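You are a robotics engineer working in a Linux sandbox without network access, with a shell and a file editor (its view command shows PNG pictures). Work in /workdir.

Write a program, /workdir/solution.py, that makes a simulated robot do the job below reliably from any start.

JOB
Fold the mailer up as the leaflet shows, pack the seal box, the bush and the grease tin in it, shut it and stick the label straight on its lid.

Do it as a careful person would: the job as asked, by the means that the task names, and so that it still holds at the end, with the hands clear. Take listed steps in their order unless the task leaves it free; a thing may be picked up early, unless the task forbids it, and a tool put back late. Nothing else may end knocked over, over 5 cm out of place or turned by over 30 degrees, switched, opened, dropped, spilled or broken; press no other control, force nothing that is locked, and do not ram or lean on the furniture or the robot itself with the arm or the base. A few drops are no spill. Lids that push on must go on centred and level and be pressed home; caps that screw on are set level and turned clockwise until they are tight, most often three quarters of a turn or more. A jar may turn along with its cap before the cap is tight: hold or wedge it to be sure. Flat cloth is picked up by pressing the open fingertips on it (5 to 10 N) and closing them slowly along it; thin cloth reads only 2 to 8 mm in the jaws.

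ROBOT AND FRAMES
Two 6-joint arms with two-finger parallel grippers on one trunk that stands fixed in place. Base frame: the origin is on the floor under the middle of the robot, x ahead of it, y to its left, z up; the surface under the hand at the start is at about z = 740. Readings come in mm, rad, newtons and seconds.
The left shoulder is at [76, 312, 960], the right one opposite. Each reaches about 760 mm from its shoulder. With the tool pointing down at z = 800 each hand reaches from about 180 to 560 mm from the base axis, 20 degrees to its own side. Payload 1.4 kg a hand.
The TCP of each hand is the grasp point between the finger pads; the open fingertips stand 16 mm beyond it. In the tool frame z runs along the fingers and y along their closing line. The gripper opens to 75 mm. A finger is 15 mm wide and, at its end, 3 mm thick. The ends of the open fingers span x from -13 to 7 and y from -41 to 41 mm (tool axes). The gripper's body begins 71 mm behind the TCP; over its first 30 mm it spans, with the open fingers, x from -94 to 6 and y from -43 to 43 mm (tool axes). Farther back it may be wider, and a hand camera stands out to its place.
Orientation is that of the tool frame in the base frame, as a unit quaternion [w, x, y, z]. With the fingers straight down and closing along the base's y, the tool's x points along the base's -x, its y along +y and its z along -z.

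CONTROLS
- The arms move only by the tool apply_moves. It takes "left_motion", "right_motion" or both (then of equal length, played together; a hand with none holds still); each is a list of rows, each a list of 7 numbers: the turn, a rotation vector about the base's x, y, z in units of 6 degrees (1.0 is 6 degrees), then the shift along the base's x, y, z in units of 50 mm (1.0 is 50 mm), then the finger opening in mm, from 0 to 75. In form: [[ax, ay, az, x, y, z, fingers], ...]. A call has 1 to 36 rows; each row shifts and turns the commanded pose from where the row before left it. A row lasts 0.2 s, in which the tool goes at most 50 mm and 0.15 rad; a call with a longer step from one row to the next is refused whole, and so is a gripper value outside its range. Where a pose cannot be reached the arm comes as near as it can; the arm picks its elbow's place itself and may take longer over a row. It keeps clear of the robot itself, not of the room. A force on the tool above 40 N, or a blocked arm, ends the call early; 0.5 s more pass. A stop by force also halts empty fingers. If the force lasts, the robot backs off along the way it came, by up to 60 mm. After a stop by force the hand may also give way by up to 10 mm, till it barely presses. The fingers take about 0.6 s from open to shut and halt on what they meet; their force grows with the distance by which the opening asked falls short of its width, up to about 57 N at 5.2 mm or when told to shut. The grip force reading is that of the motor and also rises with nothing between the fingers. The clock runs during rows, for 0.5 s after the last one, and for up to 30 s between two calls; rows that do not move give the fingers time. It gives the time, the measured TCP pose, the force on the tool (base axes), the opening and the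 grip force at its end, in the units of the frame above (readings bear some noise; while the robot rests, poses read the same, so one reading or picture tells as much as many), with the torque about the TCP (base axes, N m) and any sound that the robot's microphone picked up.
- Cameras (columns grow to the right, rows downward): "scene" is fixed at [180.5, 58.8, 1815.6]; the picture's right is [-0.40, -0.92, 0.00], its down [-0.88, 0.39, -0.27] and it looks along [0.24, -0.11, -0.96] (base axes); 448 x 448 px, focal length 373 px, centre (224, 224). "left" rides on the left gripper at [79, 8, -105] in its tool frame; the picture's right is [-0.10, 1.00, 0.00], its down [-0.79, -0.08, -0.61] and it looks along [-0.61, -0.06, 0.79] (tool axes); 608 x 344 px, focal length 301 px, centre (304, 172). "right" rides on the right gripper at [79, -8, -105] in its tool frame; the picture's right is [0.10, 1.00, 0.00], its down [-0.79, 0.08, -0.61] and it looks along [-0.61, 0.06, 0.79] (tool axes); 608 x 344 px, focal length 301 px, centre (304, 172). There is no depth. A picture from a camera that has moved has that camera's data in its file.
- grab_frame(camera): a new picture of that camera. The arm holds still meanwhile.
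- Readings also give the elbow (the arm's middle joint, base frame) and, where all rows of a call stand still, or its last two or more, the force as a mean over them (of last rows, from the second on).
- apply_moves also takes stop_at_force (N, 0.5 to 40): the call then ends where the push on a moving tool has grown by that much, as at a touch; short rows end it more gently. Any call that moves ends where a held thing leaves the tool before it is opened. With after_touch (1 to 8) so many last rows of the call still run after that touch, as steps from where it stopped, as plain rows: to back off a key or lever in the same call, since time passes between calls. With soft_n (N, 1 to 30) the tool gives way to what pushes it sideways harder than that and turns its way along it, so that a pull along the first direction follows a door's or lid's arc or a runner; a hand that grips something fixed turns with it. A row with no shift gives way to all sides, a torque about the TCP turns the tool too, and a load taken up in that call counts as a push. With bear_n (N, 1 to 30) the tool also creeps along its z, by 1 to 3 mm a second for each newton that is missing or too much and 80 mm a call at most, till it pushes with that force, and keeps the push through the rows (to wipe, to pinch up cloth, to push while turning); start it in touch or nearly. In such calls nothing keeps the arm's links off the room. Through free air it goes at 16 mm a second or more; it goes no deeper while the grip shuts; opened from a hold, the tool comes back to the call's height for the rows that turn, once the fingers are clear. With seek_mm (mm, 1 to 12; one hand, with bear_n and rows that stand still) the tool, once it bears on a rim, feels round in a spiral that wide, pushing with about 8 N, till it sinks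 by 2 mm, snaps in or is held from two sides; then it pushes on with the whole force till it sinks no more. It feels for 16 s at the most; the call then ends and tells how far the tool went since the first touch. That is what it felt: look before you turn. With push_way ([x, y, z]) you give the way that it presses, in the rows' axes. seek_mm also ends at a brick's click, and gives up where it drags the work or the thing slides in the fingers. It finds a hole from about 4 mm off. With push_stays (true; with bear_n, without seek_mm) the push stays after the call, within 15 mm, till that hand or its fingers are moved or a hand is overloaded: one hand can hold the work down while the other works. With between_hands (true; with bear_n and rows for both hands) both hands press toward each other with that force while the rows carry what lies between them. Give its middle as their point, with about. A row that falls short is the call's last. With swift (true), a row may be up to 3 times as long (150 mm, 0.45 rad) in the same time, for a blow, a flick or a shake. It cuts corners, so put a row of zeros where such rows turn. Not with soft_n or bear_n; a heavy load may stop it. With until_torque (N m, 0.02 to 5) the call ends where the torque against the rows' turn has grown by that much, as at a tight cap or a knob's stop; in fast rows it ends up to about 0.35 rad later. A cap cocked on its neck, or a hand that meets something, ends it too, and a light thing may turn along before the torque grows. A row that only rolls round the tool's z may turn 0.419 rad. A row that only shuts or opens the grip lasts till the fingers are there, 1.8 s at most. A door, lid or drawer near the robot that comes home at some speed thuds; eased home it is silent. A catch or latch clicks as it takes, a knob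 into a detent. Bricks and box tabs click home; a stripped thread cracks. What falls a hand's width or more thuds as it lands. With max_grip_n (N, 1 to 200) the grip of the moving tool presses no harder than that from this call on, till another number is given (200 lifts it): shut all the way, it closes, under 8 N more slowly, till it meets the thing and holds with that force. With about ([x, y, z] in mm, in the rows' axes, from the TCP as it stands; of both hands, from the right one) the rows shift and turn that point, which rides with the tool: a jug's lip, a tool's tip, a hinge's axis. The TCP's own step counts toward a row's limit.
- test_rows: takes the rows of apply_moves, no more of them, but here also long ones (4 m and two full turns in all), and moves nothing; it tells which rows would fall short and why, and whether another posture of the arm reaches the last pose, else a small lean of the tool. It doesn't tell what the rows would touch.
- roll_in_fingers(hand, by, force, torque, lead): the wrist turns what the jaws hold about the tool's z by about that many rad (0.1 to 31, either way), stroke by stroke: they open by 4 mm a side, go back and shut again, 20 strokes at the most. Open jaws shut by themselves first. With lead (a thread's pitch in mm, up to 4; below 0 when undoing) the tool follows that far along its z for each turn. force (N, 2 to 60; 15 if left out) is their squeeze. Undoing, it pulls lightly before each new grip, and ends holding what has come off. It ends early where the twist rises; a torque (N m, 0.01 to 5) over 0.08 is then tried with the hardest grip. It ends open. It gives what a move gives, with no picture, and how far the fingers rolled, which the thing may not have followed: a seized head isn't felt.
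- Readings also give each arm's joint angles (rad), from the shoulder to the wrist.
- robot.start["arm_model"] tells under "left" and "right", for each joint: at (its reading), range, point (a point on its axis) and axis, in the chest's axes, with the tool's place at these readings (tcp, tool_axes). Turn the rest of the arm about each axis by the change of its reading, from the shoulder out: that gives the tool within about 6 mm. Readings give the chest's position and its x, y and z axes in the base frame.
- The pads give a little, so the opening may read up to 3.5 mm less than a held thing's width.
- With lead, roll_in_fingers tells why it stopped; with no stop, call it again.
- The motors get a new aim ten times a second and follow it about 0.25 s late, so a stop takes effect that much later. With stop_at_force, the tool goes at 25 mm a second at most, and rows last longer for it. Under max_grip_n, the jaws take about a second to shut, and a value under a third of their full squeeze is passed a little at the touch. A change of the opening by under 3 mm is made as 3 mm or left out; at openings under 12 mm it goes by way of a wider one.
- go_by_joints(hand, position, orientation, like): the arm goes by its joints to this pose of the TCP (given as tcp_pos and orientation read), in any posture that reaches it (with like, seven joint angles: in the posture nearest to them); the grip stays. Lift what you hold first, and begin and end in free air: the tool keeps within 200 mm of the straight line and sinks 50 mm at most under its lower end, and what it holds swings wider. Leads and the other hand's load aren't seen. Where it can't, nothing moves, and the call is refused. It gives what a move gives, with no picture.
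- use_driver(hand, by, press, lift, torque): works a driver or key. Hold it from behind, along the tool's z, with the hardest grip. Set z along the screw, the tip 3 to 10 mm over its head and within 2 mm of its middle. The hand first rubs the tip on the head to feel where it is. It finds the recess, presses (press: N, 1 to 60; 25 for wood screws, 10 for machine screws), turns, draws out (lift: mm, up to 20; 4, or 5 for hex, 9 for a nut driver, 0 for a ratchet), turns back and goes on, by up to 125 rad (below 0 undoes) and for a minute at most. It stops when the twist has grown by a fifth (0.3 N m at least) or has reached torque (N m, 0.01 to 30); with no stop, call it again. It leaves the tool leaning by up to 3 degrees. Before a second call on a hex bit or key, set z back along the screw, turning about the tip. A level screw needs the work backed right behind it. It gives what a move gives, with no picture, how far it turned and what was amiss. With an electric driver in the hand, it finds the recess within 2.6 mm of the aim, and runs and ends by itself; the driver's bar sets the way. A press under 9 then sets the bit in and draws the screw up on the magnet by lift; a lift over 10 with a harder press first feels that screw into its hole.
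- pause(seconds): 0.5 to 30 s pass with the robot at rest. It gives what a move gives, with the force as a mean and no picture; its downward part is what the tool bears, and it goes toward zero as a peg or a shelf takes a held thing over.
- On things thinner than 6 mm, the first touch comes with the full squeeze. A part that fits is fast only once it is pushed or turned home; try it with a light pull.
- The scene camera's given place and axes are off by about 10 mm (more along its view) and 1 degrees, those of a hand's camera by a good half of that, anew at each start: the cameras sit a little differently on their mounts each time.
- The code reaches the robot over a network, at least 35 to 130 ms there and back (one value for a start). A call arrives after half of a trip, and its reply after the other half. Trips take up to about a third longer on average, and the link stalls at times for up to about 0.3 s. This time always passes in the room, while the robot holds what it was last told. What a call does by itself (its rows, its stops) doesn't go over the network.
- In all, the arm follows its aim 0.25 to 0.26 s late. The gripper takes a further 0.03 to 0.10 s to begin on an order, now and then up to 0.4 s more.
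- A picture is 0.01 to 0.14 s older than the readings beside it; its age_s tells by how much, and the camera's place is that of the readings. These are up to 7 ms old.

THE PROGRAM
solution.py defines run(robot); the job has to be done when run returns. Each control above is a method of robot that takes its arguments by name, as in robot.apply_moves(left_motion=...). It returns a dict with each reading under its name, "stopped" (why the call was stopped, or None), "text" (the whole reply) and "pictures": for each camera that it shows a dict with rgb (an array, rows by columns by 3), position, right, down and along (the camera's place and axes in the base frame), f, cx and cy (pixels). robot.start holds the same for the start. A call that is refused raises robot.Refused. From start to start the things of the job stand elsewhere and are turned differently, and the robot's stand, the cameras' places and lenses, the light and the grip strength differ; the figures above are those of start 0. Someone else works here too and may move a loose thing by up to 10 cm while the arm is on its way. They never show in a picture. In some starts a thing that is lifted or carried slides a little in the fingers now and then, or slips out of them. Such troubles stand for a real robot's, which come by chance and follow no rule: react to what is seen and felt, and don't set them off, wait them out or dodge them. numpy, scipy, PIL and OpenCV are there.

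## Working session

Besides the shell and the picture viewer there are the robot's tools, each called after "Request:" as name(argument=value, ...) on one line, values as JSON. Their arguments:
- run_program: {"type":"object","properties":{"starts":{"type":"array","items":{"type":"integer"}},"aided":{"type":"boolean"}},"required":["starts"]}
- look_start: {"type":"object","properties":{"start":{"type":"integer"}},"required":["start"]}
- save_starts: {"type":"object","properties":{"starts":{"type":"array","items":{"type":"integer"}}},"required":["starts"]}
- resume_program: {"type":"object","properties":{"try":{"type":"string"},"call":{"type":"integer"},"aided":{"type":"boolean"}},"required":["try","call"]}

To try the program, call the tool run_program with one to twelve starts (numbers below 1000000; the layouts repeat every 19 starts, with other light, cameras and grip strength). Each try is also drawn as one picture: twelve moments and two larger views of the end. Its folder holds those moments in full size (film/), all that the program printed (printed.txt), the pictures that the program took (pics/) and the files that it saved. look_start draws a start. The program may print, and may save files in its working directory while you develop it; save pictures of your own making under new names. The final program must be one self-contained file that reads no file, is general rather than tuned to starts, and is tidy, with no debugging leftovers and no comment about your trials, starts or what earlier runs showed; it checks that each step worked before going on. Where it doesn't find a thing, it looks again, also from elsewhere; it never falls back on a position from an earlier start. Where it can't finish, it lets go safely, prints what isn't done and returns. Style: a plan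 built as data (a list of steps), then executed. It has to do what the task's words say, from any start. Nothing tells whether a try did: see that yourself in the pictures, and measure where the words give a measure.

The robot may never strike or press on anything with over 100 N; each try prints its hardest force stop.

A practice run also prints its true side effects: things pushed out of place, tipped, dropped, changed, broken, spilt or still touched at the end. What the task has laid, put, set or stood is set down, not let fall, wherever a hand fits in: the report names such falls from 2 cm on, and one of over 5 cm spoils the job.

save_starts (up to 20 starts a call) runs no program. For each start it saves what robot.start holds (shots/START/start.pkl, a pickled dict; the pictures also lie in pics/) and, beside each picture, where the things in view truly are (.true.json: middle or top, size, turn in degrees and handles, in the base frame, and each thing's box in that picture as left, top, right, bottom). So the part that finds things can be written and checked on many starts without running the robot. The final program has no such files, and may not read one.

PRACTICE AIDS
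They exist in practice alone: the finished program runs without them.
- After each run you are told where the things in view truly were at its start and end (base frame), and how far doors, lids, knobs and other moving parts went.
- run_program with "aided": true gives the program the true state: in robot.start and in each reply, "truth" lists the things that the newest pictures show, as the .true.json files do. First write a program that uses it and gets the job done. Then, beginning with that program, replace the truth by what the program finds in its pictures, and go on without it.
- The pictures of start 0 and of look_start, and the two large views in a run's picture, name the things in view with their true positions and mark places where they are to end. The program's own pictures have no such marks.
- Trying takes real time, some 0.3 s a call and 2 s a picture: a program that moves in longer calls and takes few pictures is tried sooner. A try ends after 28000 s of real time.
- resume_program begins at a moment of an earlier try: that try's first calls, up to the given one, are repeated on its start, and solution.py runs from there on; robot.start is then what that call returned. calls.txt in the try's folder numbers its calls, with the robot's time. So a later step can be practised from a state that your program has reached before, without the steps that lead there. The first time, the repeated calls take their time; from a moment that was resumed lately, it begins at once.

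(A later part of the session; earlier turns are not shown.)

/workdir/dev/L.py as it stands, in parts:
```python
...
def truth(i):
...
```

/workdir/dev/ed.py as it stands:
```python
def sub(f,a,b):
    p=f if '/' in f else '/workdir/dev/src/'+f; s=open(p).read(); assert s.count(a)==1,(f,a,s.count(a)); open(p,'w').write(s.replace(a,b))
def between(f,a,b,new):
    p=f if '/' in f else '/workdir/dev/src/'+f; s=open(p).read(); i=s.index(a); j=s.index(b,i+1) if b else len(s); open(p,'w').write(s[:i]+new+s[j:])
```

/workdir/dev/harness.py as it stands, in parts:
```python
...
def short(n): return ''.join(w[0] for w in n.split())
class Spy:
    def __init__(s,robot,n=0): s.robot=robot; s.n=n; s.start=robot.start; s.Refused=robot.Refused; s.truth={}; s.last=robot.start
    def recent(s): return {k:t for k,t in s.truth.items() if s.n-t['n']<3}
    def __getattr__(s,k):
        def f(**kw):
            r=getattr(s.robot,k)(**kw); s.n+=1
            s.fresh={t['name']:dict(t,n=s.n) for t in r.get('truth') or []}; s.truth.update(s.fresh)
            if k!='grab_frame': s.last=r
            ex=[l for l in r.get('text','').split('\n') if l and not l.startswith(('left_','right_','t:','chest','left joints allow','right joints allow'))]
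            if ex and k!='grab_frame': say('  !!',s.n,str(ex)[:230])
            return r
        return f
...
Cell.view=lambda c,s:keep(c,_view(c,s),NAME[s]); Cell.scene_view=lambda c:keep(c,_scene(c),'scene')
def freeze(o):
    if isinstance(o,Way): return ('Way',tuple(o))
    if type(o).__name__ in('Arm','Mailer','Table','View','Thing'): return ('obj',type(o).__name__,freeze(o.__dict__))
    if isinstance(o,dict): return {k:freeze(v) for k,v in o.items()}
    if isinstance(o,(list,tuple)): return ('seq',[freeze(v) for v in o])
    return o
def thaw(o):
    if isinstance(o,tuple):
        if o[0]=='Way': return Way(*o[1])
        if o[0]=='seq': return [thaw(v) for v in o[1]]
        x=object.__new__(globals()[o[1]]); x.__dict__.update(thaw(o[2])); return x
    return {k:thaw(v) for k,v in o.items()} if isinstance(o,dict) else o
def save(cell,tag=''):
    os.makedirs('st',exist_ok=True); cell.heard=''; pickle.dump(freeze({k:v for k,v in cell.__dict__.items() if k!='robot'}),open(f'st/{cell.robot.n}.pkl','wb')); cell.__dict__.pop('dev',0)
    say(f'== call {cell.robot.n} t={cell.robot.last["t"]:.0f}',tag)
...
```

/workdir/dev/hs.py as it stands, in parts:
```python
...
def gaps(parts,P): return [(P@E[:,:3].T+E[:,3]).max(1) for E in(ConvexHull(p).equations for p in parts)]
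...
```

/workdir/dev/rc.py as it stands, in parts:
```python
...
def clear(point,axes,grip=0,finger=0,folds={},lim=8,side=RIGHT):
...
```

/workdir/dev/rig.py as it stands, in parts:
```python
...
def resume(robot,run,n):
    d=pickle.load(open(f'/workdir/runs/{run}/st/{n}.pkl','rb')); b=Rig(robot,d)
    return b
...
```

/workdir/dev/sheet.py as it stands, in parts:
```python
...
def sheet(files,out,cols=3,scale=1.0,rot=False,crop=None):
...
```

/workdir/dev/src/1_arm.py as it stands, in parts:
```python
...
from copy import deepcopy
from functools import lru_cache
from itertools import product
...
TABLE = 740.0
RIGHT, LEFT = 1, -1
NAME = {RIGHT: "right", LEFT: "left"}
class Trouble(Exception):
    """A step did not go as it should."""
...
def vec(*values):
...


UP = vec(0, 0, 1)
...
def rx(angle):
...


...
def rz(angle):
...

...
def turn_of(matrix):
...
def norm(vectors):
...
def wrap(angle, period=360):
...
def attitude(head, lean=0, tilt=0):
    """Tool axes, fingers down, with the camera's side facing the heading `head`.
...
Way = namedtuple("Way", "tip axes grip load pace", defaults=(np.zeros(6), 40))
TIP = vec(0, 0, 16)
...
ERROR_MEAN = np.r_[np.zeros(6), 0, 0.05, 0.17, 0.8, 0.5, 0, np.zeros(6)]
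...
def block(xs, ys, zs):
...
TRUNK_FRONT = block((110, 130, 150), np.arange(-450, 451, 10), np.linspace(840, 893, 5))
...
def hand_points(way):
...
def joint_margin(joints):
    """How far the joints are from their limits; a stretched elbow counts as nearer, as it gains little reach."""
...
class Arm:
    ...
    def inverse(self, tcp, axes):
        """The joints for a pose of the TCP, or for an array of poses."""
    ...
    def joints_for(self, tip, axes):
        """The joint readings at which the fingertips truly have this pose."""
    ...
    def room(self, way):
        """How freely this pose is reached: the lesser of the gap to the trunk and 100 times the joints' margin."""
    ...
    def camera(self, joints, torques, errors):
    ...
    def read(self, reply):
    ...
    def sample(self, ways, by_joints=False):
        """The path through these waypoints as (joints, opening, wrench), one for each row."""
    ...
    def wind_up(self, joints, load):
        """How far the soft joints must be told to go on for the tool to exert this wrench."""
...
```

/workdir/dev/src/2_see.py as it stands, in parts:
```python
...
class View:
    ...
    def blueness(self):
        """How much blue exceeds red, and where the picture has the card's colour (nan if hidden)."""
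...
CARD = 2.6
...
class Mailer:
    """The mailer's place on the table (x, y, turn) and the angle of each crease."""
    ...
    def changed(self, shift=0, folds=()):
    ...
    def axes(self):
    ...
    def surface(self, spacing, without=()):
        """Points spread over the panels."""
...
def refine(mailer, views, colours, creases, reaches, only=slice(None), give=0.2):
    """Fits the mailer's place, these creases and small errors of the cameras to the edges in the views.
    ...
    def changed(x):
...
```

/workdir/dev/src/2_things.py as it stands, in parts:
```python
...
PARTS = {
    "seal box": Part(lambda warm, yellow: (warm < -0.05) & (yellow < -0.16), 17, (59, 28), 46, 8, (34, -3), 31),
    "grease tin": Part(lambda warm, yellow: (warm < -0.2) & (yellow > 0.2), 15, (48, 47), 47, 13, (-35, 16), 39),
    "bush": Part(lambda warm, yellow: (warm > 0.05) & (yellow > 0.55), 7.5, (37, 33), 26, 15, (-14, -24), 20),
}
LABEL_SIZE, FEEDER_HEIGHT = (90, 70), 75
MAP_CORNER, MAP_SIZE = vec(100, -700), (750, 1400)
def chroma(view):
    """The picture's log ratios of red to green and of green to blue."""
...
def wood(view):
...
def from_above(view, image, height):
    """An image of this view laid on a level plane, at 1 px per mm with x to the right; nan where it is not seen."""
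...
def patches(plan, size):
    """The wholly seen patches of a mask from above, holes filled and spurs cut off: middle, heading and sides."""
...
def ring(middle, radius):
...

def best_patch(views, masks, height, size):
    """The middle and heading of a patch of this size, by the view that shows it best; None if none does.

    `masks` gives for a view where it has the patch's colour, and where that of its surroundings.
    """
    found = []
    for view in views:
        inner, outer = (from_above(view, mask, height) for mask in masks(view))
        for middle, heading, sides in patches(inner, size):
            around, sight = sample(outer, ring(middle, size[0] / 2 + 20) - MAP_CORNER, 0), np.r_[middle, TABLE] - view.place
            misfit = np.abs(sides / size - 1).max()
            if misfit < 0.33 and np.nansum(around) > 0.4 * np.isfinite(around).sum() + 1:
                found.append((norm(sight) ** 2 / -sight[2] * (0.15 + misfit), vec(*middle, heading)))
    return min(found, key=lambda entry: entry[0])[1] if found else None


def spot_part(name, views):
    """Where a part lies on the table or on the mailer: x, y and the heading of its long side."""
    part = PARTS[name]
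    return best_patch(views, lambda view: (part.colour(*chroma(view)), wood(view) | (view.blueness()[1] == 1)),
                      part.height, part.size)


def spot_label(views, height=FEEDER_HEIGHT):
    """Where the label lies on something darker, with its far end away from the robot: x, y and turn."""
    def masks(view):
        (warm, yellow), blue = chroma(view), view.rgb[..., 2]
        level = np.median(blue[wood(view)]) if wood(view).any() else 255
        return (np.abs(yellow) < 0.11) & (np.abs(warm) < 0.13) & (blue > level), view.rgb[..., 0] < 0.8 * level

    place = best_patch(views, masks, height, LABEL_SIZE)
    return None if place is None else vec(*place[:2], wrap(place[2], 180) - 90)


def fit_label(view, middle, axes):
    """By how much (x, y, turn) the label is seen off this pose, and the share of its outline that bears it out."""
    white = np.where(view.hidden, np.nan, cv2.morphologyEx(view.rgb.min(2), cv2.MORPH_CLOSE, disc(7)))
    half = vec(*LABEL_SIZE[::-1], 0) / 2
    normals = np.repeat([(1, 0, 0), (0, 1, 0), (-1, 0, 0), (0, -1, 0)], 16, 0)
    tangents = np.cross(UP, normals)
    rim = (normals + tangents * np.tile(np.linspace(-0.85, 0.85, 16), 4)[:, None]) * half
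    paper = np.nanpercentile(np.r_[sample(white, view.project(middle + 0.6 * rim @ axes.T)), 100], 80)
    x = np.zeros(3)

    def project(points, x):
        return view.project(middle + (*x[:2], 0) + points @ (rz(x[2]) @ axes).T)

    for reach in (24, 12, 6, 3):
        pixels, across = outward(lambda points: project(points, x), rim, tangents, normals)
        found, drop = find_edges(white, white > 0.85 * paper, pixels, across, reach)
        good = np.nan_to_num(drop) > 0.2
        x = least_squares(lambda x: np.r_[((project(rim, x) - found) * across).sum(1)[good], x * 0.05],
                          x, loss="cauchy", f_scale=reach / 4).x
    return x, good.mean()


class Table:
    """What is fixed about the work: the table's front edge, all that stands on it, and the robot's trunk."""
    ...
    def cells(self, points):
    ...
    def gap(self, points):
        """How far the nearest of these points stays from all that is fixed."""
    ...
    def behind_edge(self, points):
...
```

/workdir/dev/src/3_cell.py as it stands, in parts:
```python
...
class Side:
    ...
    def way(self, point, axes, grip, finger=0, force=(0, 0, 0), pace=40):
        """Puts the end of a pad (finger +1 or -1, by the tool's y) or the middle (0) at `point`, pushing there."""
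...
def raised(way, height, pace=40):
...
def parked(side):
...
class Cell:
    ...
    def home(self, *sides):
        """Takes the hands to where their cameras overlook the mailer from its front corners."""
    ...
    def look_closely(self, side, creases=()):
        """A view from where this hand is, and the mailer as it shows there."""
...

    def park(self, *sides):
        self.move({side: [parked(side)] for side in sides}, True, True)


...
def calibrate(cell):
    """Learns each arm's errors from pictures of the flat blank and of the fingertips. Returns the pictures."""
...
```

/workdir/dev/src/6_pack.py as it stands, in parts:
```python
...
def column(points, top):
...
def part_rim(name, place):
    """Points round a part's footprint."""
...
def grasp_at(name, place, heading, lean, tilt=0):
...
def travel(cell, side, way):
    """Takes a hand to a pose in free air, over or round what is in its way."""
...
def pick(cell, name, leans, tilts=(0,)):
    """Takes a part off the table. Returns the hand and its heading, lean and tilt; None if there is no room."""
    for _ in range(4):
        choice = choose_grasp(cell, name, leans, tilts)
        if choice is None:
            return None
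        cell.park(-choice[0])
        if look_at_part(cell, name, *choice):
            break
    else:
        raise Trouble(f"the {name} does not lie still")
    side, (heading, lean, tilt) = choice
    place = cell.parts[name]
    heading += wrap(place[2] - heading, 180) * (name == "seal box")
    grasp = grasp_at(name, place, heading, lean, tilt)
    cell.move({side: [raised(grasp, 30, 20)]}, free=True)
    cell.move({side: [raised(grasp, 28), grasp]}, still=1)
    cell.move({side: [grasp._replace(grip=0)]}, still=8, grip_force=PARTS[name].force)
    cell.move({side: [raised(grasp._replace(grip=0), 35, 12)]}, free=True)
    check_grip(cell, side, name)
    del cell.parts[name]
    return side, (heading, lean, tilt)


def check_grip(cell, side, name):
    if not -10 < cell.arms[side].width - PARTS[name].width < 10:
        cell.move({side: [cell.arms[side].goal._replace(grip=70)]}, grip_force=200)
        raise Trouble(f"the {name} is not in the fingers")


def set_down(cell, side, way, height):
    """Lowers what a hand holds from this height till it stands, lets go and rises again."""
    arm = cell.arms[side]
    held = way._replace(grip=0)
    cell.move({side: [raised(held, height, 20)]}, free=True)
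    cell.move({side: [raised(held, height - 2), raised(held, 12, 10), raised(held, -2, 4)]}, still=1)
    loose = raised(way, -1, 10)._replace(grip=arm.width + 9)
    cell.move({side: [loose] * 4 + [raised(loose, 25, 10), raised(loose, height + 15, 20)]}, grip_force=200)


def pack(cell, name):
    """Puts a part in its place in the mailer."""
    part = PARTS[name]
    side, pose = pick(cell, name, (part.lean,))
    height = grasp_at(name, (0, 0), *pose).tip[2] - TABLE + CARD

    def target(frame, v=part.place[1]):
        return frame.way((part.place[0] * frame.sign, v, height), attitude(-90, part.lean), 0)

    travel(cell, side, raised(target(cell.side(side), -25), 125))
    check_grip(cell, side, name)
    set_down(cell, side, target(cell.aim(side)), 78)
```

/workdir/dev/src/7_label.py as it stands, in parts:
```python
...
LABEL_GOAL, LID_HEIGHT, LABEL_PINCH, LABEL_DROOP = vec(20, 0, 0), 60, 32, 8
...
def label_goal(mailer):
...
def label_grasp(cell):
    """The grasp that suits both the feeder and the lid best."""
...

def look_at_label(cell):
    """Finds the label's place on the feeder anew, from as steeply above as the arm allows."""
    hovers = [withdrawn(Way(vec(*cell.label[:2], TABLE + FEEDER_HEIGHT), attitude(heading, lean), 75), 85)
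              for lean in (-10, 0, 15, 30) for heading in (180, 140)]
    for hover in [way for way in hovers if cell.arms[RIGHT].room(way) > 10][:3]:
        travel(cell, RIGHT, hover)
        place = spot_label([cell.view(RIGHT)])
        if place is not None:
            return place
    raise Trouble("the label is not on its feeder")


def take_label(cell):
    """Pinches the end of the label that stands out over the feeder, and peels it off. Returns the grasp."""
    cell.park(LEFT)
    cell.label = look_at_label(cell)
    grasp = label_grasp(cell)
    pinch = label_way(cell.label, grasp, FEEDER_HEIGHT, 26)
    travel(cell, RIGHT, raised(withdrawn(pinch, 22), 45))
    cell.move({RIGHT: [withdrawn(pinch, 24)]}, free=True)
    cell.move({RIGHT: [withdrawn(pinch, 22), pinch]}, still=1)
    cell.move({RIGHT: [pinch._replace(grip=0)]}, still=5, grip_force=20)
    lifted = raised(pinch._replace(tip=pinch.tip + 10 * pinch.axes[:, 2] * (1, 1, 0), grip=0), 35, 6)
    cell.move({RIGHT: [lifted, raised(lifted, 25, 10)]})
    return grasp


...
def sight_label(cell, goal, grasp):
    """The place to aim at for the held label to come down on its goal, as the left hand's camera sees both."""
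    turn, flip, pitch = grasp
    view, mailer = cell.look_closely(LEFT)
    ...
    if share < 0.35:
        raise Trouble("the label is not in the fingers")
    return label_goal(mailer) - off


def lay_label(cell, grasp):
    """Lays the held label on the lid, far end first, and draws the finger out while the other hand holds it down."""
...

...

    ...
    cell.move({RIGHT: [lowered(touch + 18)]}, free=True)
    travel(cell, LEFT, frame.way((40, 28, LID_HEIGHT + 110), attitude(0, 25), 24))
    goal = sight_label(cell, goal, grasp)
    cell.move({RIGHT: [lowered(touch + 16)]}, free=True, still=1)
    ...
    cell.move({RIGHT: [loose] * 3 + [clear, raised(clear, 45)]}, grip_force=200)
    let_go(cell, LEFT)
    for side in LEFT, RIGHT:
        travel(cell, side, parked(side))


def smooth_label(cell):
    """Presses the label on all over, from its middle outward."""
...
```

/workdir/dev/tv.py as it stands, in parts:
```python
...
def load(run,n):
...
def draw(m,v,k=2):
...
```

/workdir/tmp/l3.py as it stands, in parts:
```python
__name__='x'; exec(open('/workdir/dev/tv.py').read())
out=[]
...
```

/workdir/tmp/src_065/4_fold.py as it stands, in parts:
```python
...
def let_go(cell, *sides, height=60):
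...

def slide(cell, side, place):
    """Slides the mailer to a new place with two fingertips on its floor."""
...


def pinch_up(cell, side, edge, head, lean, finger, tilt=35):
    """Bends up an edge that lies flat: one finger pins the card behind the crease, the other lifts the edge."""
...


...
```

View /workdir/tmp/a.png

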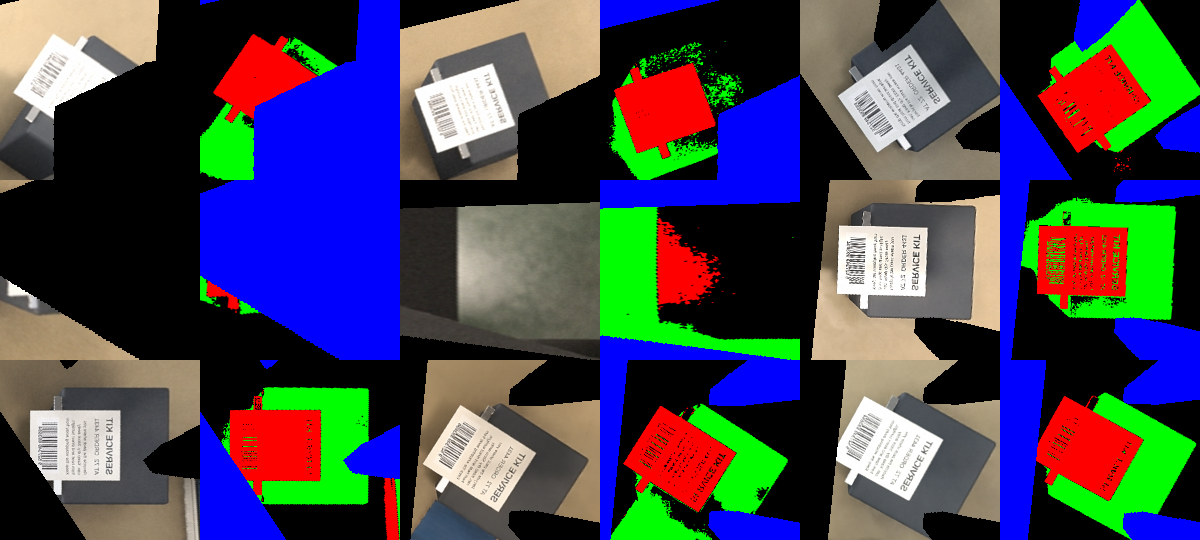

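```bash
cd /workdir; python3 - <<'E'
exec(open('/workdir/dev/ed.py').read())
between('2_things.py','def best_patch','def fit_label','''def spot_part(name, views):
    """Where a part lies, by the view that shows it best: x, y and the heading of its long side; None if none does."""
    part, found = PARTS[name], []
    for view in views:
        ground = from_above(view, wood(view) | (view.blueness()[1] == 1), part.height)
        for middle, heading, sides in patches(from_above(view, part.colour(*chroma(view)), part.height), part.size):
            around = sample(ground, ring(middle, part.size[0] / 2 + 20) - MAP_CORNER, 0)
            misfit, sight = np.abs(sides / part.size - 1).max(), np.r_[middle, TABLE] - view.place
            if misfit < 0.33 and np.nansum(around) > 0.4 * np.isfinite(around).sum() + 1:
                found.append((norm(sight) ** 2 / -sight[2] * (0.15 + misfit), vec(*middle, heading)))
    return min(found, key=lambda entry: entry[0])[1] if found else None


def spot_label(views):
    """Where the views best show a white label on a dark feeder amid bare wood: x, y and turn; None if nowhere."""
    def masks(view):
        bare = wood(view)
        red, _, blue = np.median(view.rgb[bare], 0) if bare.any() else (0, 0, 255)
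        return (view.rgb.min(2) > min(1.35 * blue, 240),
                (view.rgb[..., 0] < 0.7 * red) & ~bare & (view.blueness()[1] != 1), bare)

    plans = np.array([[from_above(view, mask, FEEDER_HEIGHT)[::4, ::4] for mask in masks(view)] for view in views])
    shares, found = np.nansum(plans, 0) / (np.isfinite(plans).sum(0) + 0.2), []
    for turn in range(-145, -34, 5):
        u, v = np.moveaxis((np.indices((81, 81)).T - 40) * 4 @ rz(turn)[:2, :2], 2, 0)
        label = (abs(u) < 35) & (abs(v) < 45)
        zones = label, (abs(u) < 55) & (abs(v - 38) < 55) & ~label, abs(np.hypot(u, v - 30) - 115) < 10
        merit = np.prod([cv2.filter2D(share, -1, zone / zone.sum()) for share, zone in zip(shares, zones)], 0)
        _, best, _, spot = cv2.minMaxLoc(merit)
        found.append((best, *(MAP_CORNER + 4 * vec(*spot)), turn))
    merit, *place = max(found)
    MERIT.append(round(merit,2))
    return vec(*place) if merit > 0.1 else None


''')
E
cat > tmp/l4.py <<'E'
__name__='x'; exec(open('/workdir/dev/tv.py').read())
exec(open('/workdir/dev/harness.py').read().split('def save(')[0].split('def freeze')[0].split('class Spy')[0]); H=open('/workdir/dev/harness.py').read(); exec(H[H.index('def thaw'):H.index('def save(')])
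def state(run,n):
    c=object.__new__(Cell); c.__dict__.update(thaw(pickle.load(open(f'/workdir/runs/{run}/st/{n}.pkl','rb')))); return c
def views(run,c,upto=49):
    V=[]
    for f in sorted(glob.glob(f'/workdir/runs/{run}/v/*_*t.png')):
        n=int(os.path.basename(f)[:3])
        if n>upto: break
        v=load(run,n)[0]; a=c.arms[v.side]; v.place,v.axes=a.camera(v.joints,v.torques,a.errors); V.append(v)
    return V
E
cp tmp/l4.py dev/off.py; cat > tmp/l4.py <<'E'
exec(open('/workdir/dev/off.py').read()); MERIT=[]
out=[]
for s in(2,4,6,8,11,13,14,16):
    run=f'066_start{s}'; c=state(run,49); V=views(run,c); t0=time.time(); p=spot_label(V); t1=time.time(); T=truth(s); t=T['label']
    parts={k:spot_part(k,V) for k in PARTS}; t2=time.time()
    tb=Table(V,np.concatenate([c.mailer.surface(10)[:,:2]]+[part_rim(*q) for q in parts.items()])); t3=time.time()
    c.table,c.parts,c.label=tb,parts,p; pickle.dump((tb.__dict__,parts,p),open(f'/workdir/tmp/map{s}.pkl','wb'))
    r=[]
    for n in(51,52,53):
        try: v=load(run,n)[0]
        except IndexError: continue
        q=spot_label([v])
        if q is not None: x,sh=fit_label(v,vec(*q[:2],815),rz(q[2])); r.append((q+x-p,x,round(sh,2)))
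    print(s,p-(*t['centre'][:2],t['yaw']),MERIT,r,tb.edge*(100,1),np.diff([t0,t1,t2,t3])); MERIT.clear()
    g=tb.gaps[:,:,2].astype(float); im=np.dstack([g*2.5,g*2.5,np.minimum(tb.gaps[:,:,34],1)*90+g]).clip(0,255).astype('u1')
    for P,col in((c.mailer.surface(10),(0,80,255)),*[(column(part_rim(*q),18),(255,0,0)) for q in parts.items()],(np.array([[np.polyval(tb.edge,y),y,740] for y in range(-700,700,5)]),(0,200,0))): im[tb.cells(P)[:2]]=col
    out.append(im[::-1,::-1])
v=load('066_start11',7)[0]; im=v.rgb.copy(); im[v.hidden,0]=255; out.append(cv2.resize(im[::-1,::-1],(280,150)))
sheet(out,3,scale=1.4)
E
python3 tmp/l4.py | sed 's/np.float64//g; s/array//g'
```

```text
2 [ -2. -14.   3.] [0.41, 0.26] [(([ 4.4,  4.8, -3.3]), ([0.4, 0.8, 1.7]), (0.98))] [  2.9 231.7] [2.1 3.7 1.1]
4 [19. 16. 10.] [0.41, 0.0] [] [ -2.2 271.9] [2.4 3.8 1. ]
6 [ 0. 11.  4.] [0.53, 0.19] [(([-1. , -3.1, -2.6]), ([-1. ,  0.9, -2.6]), (0.94))] [ -0.8 102.2] [2.6 4.2 1.3]
8 [-6. -6. -1.] [0.41, 0.21] [(([0.6, 0.9, 0.1]), ([0.6, 0.9, 0.1]), (0.86))] [  1.2 172.1] [2.1 3.8 1. ]
11 [-4. -3.  0.] [0.62] [] [  0.4 171.9] [1.8 2.7 1. ]
13 [16.  8.  2.] [0.51, 0.26] [(([-2.2, -0.1, -0.3]), ([-2.2, -0.1, -0.3]), (0.91))] [ -9.2 137.3] [1.7 3.2 1. ]
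14 [13.  3.  1.] [0.58, 0.21] [(([-6.7, -4.9, -1.1]), ([-2.7, -0.9, -1.1]), (0.94))] [ -1.2 180.7] [1.6 3.  0.9]
16 [13. -1. -1.] [0.58] [] [ -1.  181.9] [1.9 3.6 1.1]
```

View /workdir/tmp/a.png

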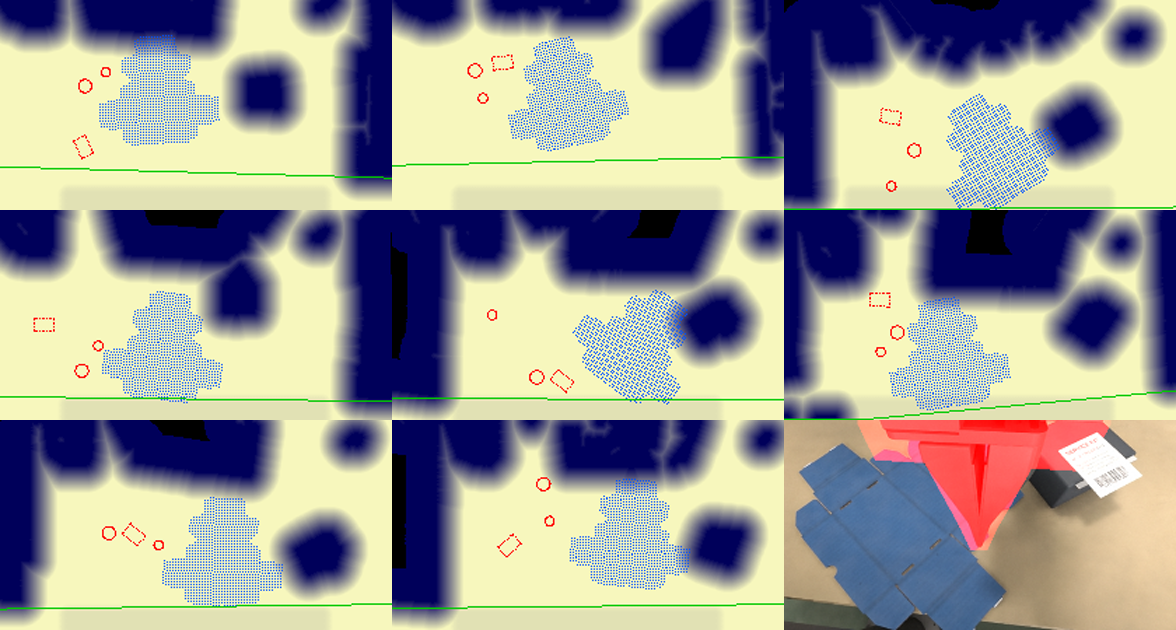

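```bash
cd /workdir; sed -i '/MERIT/d' dev/src/2_things.py; cat > tmp/l5.py <<'E'
exec(open('/workdir/dev/off.py').read())
run='066_start2'; c=state(run,63); v,m,T=load(run,70); print(m.place)
seen=refine(m,[v],[v.blueness()],(),(24,12,6,3)); print(seen.place,v.place-v.read[0],turn_of(v.axes@v.read[1].T))
tip=m.origin+m.axes@(24.4,-12.8,72.4); turn=-15; axes=rz(m.place[2]+turn)@rx(-34)@rz(-turn)@rx(-8); mid=tip+32*axes[:,1]
print('model yaw of u,v',np.degrees(np.arctan2(axes[1,0],axes[0,0]))-m.place[2],np.degrees(np.arctan2(axes[1,1],axes[0,1]))-90-m.place[2])
x,sh=fit_label(v,mid,axes); print(x,sh)
im=draw(seen,v)[::-1,::-1].copy(); C=np.array([(-35,-45,0),(35,-45,0),(35,45,0),(-35,45,0)])
for xx,col in((np.zeros(3),(255,0,0)),(x,(255,0,255))): cv2.polylines(im,[((v.project(mid+(*xx[:2],0)+C@(rz(xx[2])@axes).T)+.5)*2).astype(int)],True,col,1)
v2=load(run,73+1)[0]; v3=load(run,97)[0] if 0 else load(run,80)[0]
sheet([im[::-1,::-1][100:,200:1000],np.r_[v2.rgb[::-1,::-1][:294],v3.rgb[::-1,::-1][50:]]],2,scale=.8)
E
python3 tmp/l5.py
```

```text
[446.5 129.3 -86.8]
[446.8 129.8 -87.1] [-0.  -0.   0.5] [-0.1 -0.  -0. ]
model yaw of u,v -2.4756844977816996 4.716469752926471
[ 7.7 -1.2 -0.6] 0.546875
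```

View /workdir/tmp/a.png

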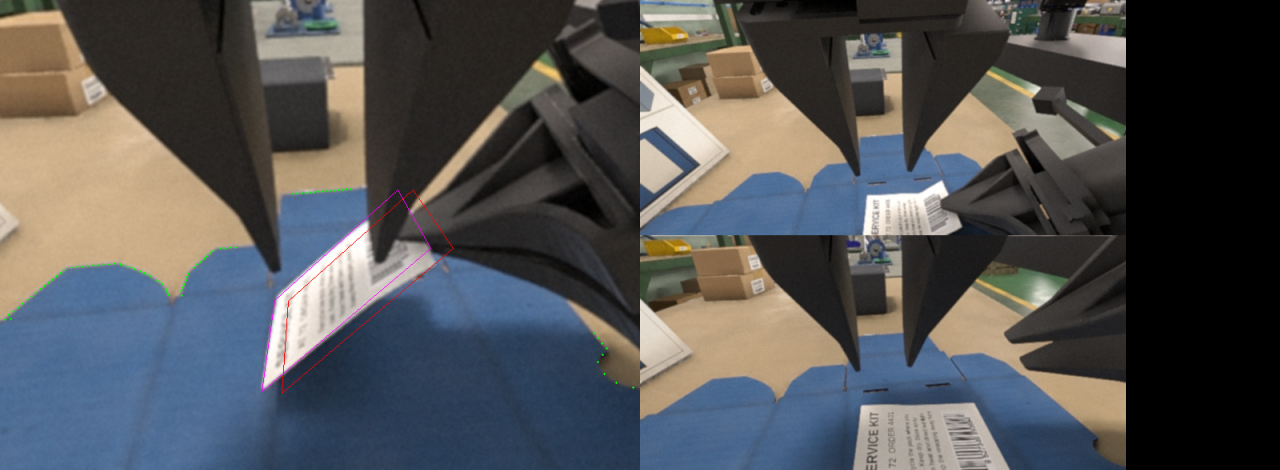

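```bash
cd /workdir; python3 - <<'E'
exec(open('/workdir/dev/ed.py').read())
sub('7_label.py','''    return label_goal(mailer) - off
''','''    skew = wrap(np.degrees(np.arctan2(axes[1, 0], axes[0, 0])) - goal[2])
    return label_goal(mailer) - off - (0, 0, skew)
''')
sub('7_label.py','(40, 28, LID_HEIGHT + 110), attitude(0, 25), 24)','(32, 36, LID_HEIGHT + 112), attitude(0, 25), 0)')
between('7_label.py','def look_at_label','def take_label','''def look_at_label(cell):
    """Finds the label's place on the feeder anew, from as steeply above as the arm allows."""
    middle = vec(*cell.label[:2], TABLE + FEEDER_HEIGHT)
    hovers = [Way(middle + axes @ (22, 0, -85), axes, 75)
              for lean in (-10, 0, 15, 30) for heading in (180, 140) for axes in [attitude(heading, lean)]]
    for hover in [way for way in hovers if cell.arms[RIGHT].room(way) > 10][:3]:
        travel(cell, RIGHT, hover)
        view = cell.view(RIGHT)
        place = spot_label([view])
        if place is not None:
            off, share = fit_label(view, vec(*place[:2], middle[2]), rz(place[2]))
            if share > 0.6:
                return place + off
    raise Trouble("the label is not on its feeder")


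''')
sub('7_label.py','''    let_go(cell, LEFT)
    for side in LEFT, RIGHT:
        travel(cell, side, parked(side))
''','''    let_go(cell, LEFT)
''')
sub('7_label.py','def lay_label(cell, grasp):','def lay_label(cell, grasp, sight=sight_label):')
sub('7_label.py','goal = sight_label(cell','goal = sight(cell')
open('/workdir/dev/src/7_label.py','a').write('''

def stick_label(cell):
    lay_label(cell, take_label(cell))
    for side in LEFT, RIGHT:
        travel(cell, side, parked(side))
    smooth_label(cell)


def sketch_label(cell):
    lay_label(cell, label_grasp(cell), lambda cell, goal, grasp: goal)


def labelled(cell):
    """Whether the label is seen lying straight on the lid."""
    cell.park(RIGHT)
    travel(cell, LEFT, cell.side(LEFT).way((0, 0, LID_HEIGHT + 90), attitude(0, 15), 75))
    view, mailer = cell.look_closely(LEFT)
    goal = label_goal(mailer)
    off, share = fit_label(view, vec(*goal[:2], TABLE + LID_HEIGHT), mailer.axes)
    return share > 0.5 and norm(off[:2]) < 15 and abs(off[2]) < 6
''')
between('4_fold.py','def slide(','def pinch_up','')
between('6_pack.py','def pack(',None,'''def put_in(cell, name, side=LEFT):
    """Sets the held part down in its place in the mailer."""
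    part = PARTS[name]
    height = grasp_at(name, (0, 0), 0, part.lean).tip[2] - TABLE + CARD

    def target(frame, v=part.place[1]):
        return frame.way((part.place[0] * frame.sign, v, height), attitude(-90, part.lean), 0)

    travel(cell, side, raised(target(cell.side(side), -25), 125))
    cell.check_grip(side, name)
    set_down(cell, side, target(cell.aim(side)), 78)
''')
between('6_pack.py','def check_grip','def set_down','')
sub('6_pack.py','    check_grip(cell, side, name)\n    del','    cell.check_grip(side, name)\n    del')
sub('3_cell.py','    def park(self','''    def check_grip(self, side, name):
        if abs(self.arms[side].width - PARTS[name].width) > 10:
            raise Trouble(f"the {name} is not in the fingers")

    def park(self''')
E
cat > dev/src/8_place.py <<'E'


# ---------------------------------------------------------------- making room

USUAL_PLACE = vec(430, -20, -92)
PLACES = block(np.arange(270, 511, 12), np.arange(-130, 171, 15), np.arange(-120, -64, 6))


class Rehearsal(Cell):
    """A stand-in for the cell that notes the hands' poses instead of moving them."""

    def __init__(self, cell, mailer):
        self.arms, self.mailer, self.table, self.label = deepcopy(cell.arms), mailer, cell.table, cell.label
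        self.parts, self.heard, self.poses = {}, "", {side: [] for side in NAME}
        self.home()

    def move(self, paths, by_joints=False, free=False, still=0, grip_force=None):
        for side, ways in paths.items():
            arm = self.arms[side]
            self.poses[side] += ways[-1:] if by_joints else ways
            arm.goal, arm.width = ways[-1], 66
            arm.joints = arm.aim = arm.joints_for(arm.goal.tip, arm.goal.axes)

    def aim(self, side, creases=()):
        return self.side(side)

    def check_grip(self, side, name):
        pass


def placed(places, points):
    """Points given in the mailer's frame, for each of these places of it."""
    turns = Rotation.from_rotvec(np.outer(places[:, 2], UP), degrees=True).as_matrix()
    return points @ turns.transpose(0, 2, 1) + (places * (1, 1, 0) + TABLE * UP)[:, None], turns


def thinned(points, axis):
    """Of the points in each 14 mm column along this axis, the one that is least along it."""
    points = points[np.argsort(points[:, axis])]
    columns = np.round(np.delete(points, axis, 1) / 14) @ (1, 1000)
    return points[np.unique(columns, return_index=True)[1]]


class Needs:
    """What a step asks of the mailer's place: the hands' poses, and the space that they and the card take."""

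    def __init__(self, cell, step, mailer):
        stand_in = Rehearsal(cell, mailer)
        (step.sketch or step.action)(stand_in, *step.arguments)
        self.poses = {}
        for side, ways in stand_in.poses.items():
            arm, axes = cell.arms[side], np.array([way.axes for way in ways])
            tcps = np.array([way.tip for way in ways]) - axes @ TIP
            joints = np.array([arm.joints_for(way.tip, way.axes) for way in ways])
            wound = joints + [arm.wind_up(angles, way.load) for angles, way in zip(joints, ways)]
            self.poses[side] = ((tcps - mailer.origin) @ mailer.axes, mailer.axes.T @ axes,
                                np.array([joints, wound]) - arm.inverse(tcps, axes))
        hands = np.concatenate([hand_points(way) for ways in stand_in.poses.values() for way in ways])
        hands, card = ((points - mailer.origin) @ mailer.axes for points in (hands, mailer.surface(7)))
        self.space = np.r_[thinned(np.r_[hands, card], 2), thinned(hands, 1)]
        self.feet = thinned(np.r_[hands[hands[:, 2] < 5], block((-91, 91), (-75, 54), (0,))], 2)

    def rooms(self, cell, places):
        """For each place, how many mm or hundredths of a rad the step has to spare there."""
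        rooms = cell.table.behind_edge(placed(places, self.feet)[0]).min(1)
        for side, (tcps, axes, offsets) in self.poses.items():
            tcps, turns = placed(places, tcps)
            joints = cell.arms[side].inverse(tcps, turns[:, None] @ axes)[:, None] + offsets
            rooms = np.minimum(rooms, 100 * joint_margin(joints).min((1, 2)))
        near = rooms > -8
        if near.any():
            rooms[near] = np.minimum(rooms[near], cell.table.gap(placed(places[near], self.space)[0]))
        return rooms


def rehearse(cell, plan):
    """Works out what each step needs, and the room that it has at each place on the table."""
    mailer = Mailer(USUAL_PLACE)
    for step in plan:
        needs = cell.needs[step.title] = Needs(cell, step, mailer)
        needs.everywhere = needs.rooms(cell, PLACES)
        mailer = mailer.changed(folds=step.creases)
E
cat > dev/src/9_plan.py <<'E'


# ---------------------------------------------------------------- the plan

# A step: what it does, the angles at which it usually leaves the creases it turns, the test that it worked,
# and what to rehearse for it where that is not the action itself.
Step = namedtuple("Step", "title action arguments creases check sketch", defaults=(None,))


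def fold(title, least, creases, action, *arguments):
    """A step that has worked if the first of its creases is seen at `least` degrees or more."""
    return Step(title, action, arguments, creases, lambda cell: cell.mailer.folds[next(iter(creases))] >= least)


def make_plan():
    plan = [
        fold("bend the back wall up", 6, {"back wall": 13}, pinch_up, RIGHT, (96, 110.3), 0, -2, -1),
        fold("lift the back wall", 32, {"back wall": 40, "left lid wing": 10}, lift_back_wall, LEFT),
        fold("crease the back wall", 55, {"back wall": 75}, crease_back_wall, LEFT),
        fold("bend the front wall up", 6, {"front wall": 11}, pinch_up, RIGHT, (50, -112.5), 0, 3, 1, 25),
        fold("crease the front wall", 55, {"front wall": 78}, crease_front_wall, RIGHT)]
    for (side, name), end in product(NAME.items(), ("back", "front")):
        plan.append(fold(f"fold the {name} {end} ear in", 78, {f"{name} {end} ear": 94, f"{end} wall": 62},
                         crease_ear, side, end))
    for side, name in NAME.items():
        latched = {f"{name} inner wall": 98, f"{name} wall top": 82, f"{name} outer wall": 90,
                   "front wall": 88, "back wall": 88}
        plan += [fold(f"raise the {name} wall", 35, {f"{name} outer wall": 50, f"{name} inner wall": 3}, raise_side, side),
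                 fold(f"roll the {name} wall in", 80, latched, roll_side, side)]
    plan += [Step(f"pack the {name}", pack, (name,), {}, partial(packed, name=name), put_in) for name in PARTS]
    plan += [fold(f"fold the {name} lid wing in", 80, {f"{name} lid wing": 90}, crease_wing, side)
             for side, name in NAME.items()]
    return plan + [
        fold("fold the tuck flap in", 60, {"tuck flap": 68, "lid": -14}, crease_tuck, RIGHT),
        fold("shut the lid", 85, {"lid": 90, "tuck flap": 89}, shut_lid, RIGHT),
        Step("stick the label on", stick_label, (), {}, labelled, sketch_label)]


def look_round(cell):
    """Calibrates the arms, finds the job's things and maps the table."""
    views = calibrate(cell)
    cell.label = spot_label(views)
    cell.parts = {name: spot_part(name, views) for name in PARTS}
    missing = [name for name, place in [("label", cell.label), *cell.parts.items()] if place is None]
    if missing:
        raise Trouble(f"the {missing[0]} is not to be seen")
    cell.table = Table(views, np.concatenate([cell.mailer.surface(10)[:, :2]]
                                             + [part_rim(*part) for part in cell.parts.items()]))
E
sed -i 's/from functools import lru_cache/from functools import lru_cache, partial/' dev/src/1_arm.py
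cat >> dev/off.py <<'E'
def mapped(s):
    c=state(f'066_start{s}',49); d,c.parts,c.label=pickle.load(open(f'/workdir/tmp/map{s}.pkl','rb')); c.table=object.__new__(Table); c.table.__dict__.update(d); c.needs={}; return c
E
cat > tmp/p1.py <<'E'
exec(open('/workdir/dev/off.py').read())
pack=packed=print
c=mapped(4); c.table.edge=vec(0,100); so=np.zeros(c.table.shape,bool); so[c.table.cells(TRUNK_FRONT)]=True; c.table.gaps=(distance_transform_edt(~so)*5).clip(0,99).astype('u1')
for a in c.arms.values(): a.errors=ERROR_MEAN.copy()
P=make_plan(); t=time.time(); rehearse(c,P); print(time.time()-t); out=[]
sh=[len(set(PLACES[:,k])) for k in range(3)]; print(sh)
for s in P:
    n=c.needs[s.title]; r=n.everywhere; print(s.title[:28].ljust(28),len(n.space),r.max().round(),PLACES[r.argmax()],(r>10).sum(),n.rooms(c,np.array([(412.,-20,-90),(412,30,-90),(440,10,-90)])).round())
    R=r.reshape(sh); im=np.concatenate([np.pad(R[::-1,::-1,k],((0,0),(0,1)),constant_values=-99) for k in(1,3,5,7,9)],1)
    out.append(np.pad(np.select([im[...,None]==-99,im[...,None]>20,im[...,None]>10,im[...,None]>3],[(255,255,255),(0,200,0),(220,220,0),(220,80,0)],0).astype('u1').repeat(4,0).repeat(4,1),((0,4),(0,14),(0,0)),constant_values=128))
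sheet(out,3)
E
python3 tmp/p1.py
```

```text
11.014382600784302
[21, 21, 10]
bend the back wall up        1176 54.0 [330. -10. -96.] 2352 [26.  1. -5.]
lift the back wall           1685 50.0 [414.  20. -84.] 1605 [21. 11. -5.]
crease the back wall         1691 56.0 [366.  20. -84.] 1277 [-5. -5. -5.]
bend the front wall up       1009 50.0 [ 366.  -85. -108.] 1898 [24. 15.  9.]
crease the front wall        1267 56.0 [438.   5. -90.] 2117 [36. 36. 56.]
fold the right back ear in   1476 52.0 [426.  20. -96.] 1398 [28. 35.  5.]
fold the right front ear in  1402 54.0 [414.  80. -84.] 1537 [23. 42. 40.]
fold the left back ear in    1527 52.0 [426. -25. -84.] 1196 [31. 23.  0.]
fold the left front ear in   1399 54.0 [450. -40. -90.] 1160 [40. 17. 29.]
raise the right wall         1694 55.0 [414. -55. -96.] 1558 [47. 34. 48.]
roll the right wall in       1572 51.0 [414.  35. -96.] 1479 [15. 34. 28.]
raise the left wall          1514 55.0 [426.  65. -84.] 1710 [55. 55. 55.]
roll the left wall in        1278 57.0 [402.   5. -90.] 2437 [56. 55. 56.]
pack the seal box            873 57.0 [402.   5. -90.] 2938 [56. 55. 56.]
pack the grease tin          884 57.0 [402.   5. -90.] 3442 [56. 55. 56.]
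pack the bush                832 57.0 [402.   5. -90.] 3015 [56. 55. 56.]
fold the right lid wing in   1265 54.0 [414.   5. -96.] 1310 [41. 49. 41.]
fold the left lid wing in    1259 54.0 [438. -40. -90.] 1370 [50. 49. 52.]
fold the tuck flap in        1110 44.0 [ 426.   65. -102.] 1315 [31. 38. 17.]
shut the lid                 1177 49.0 [ 438.  -25. -102.] 1200 [20. 18. -5.]
stick the label on           1004 42.0 [474.  80. -78.] 481 [ 0.  0. 25.]
```

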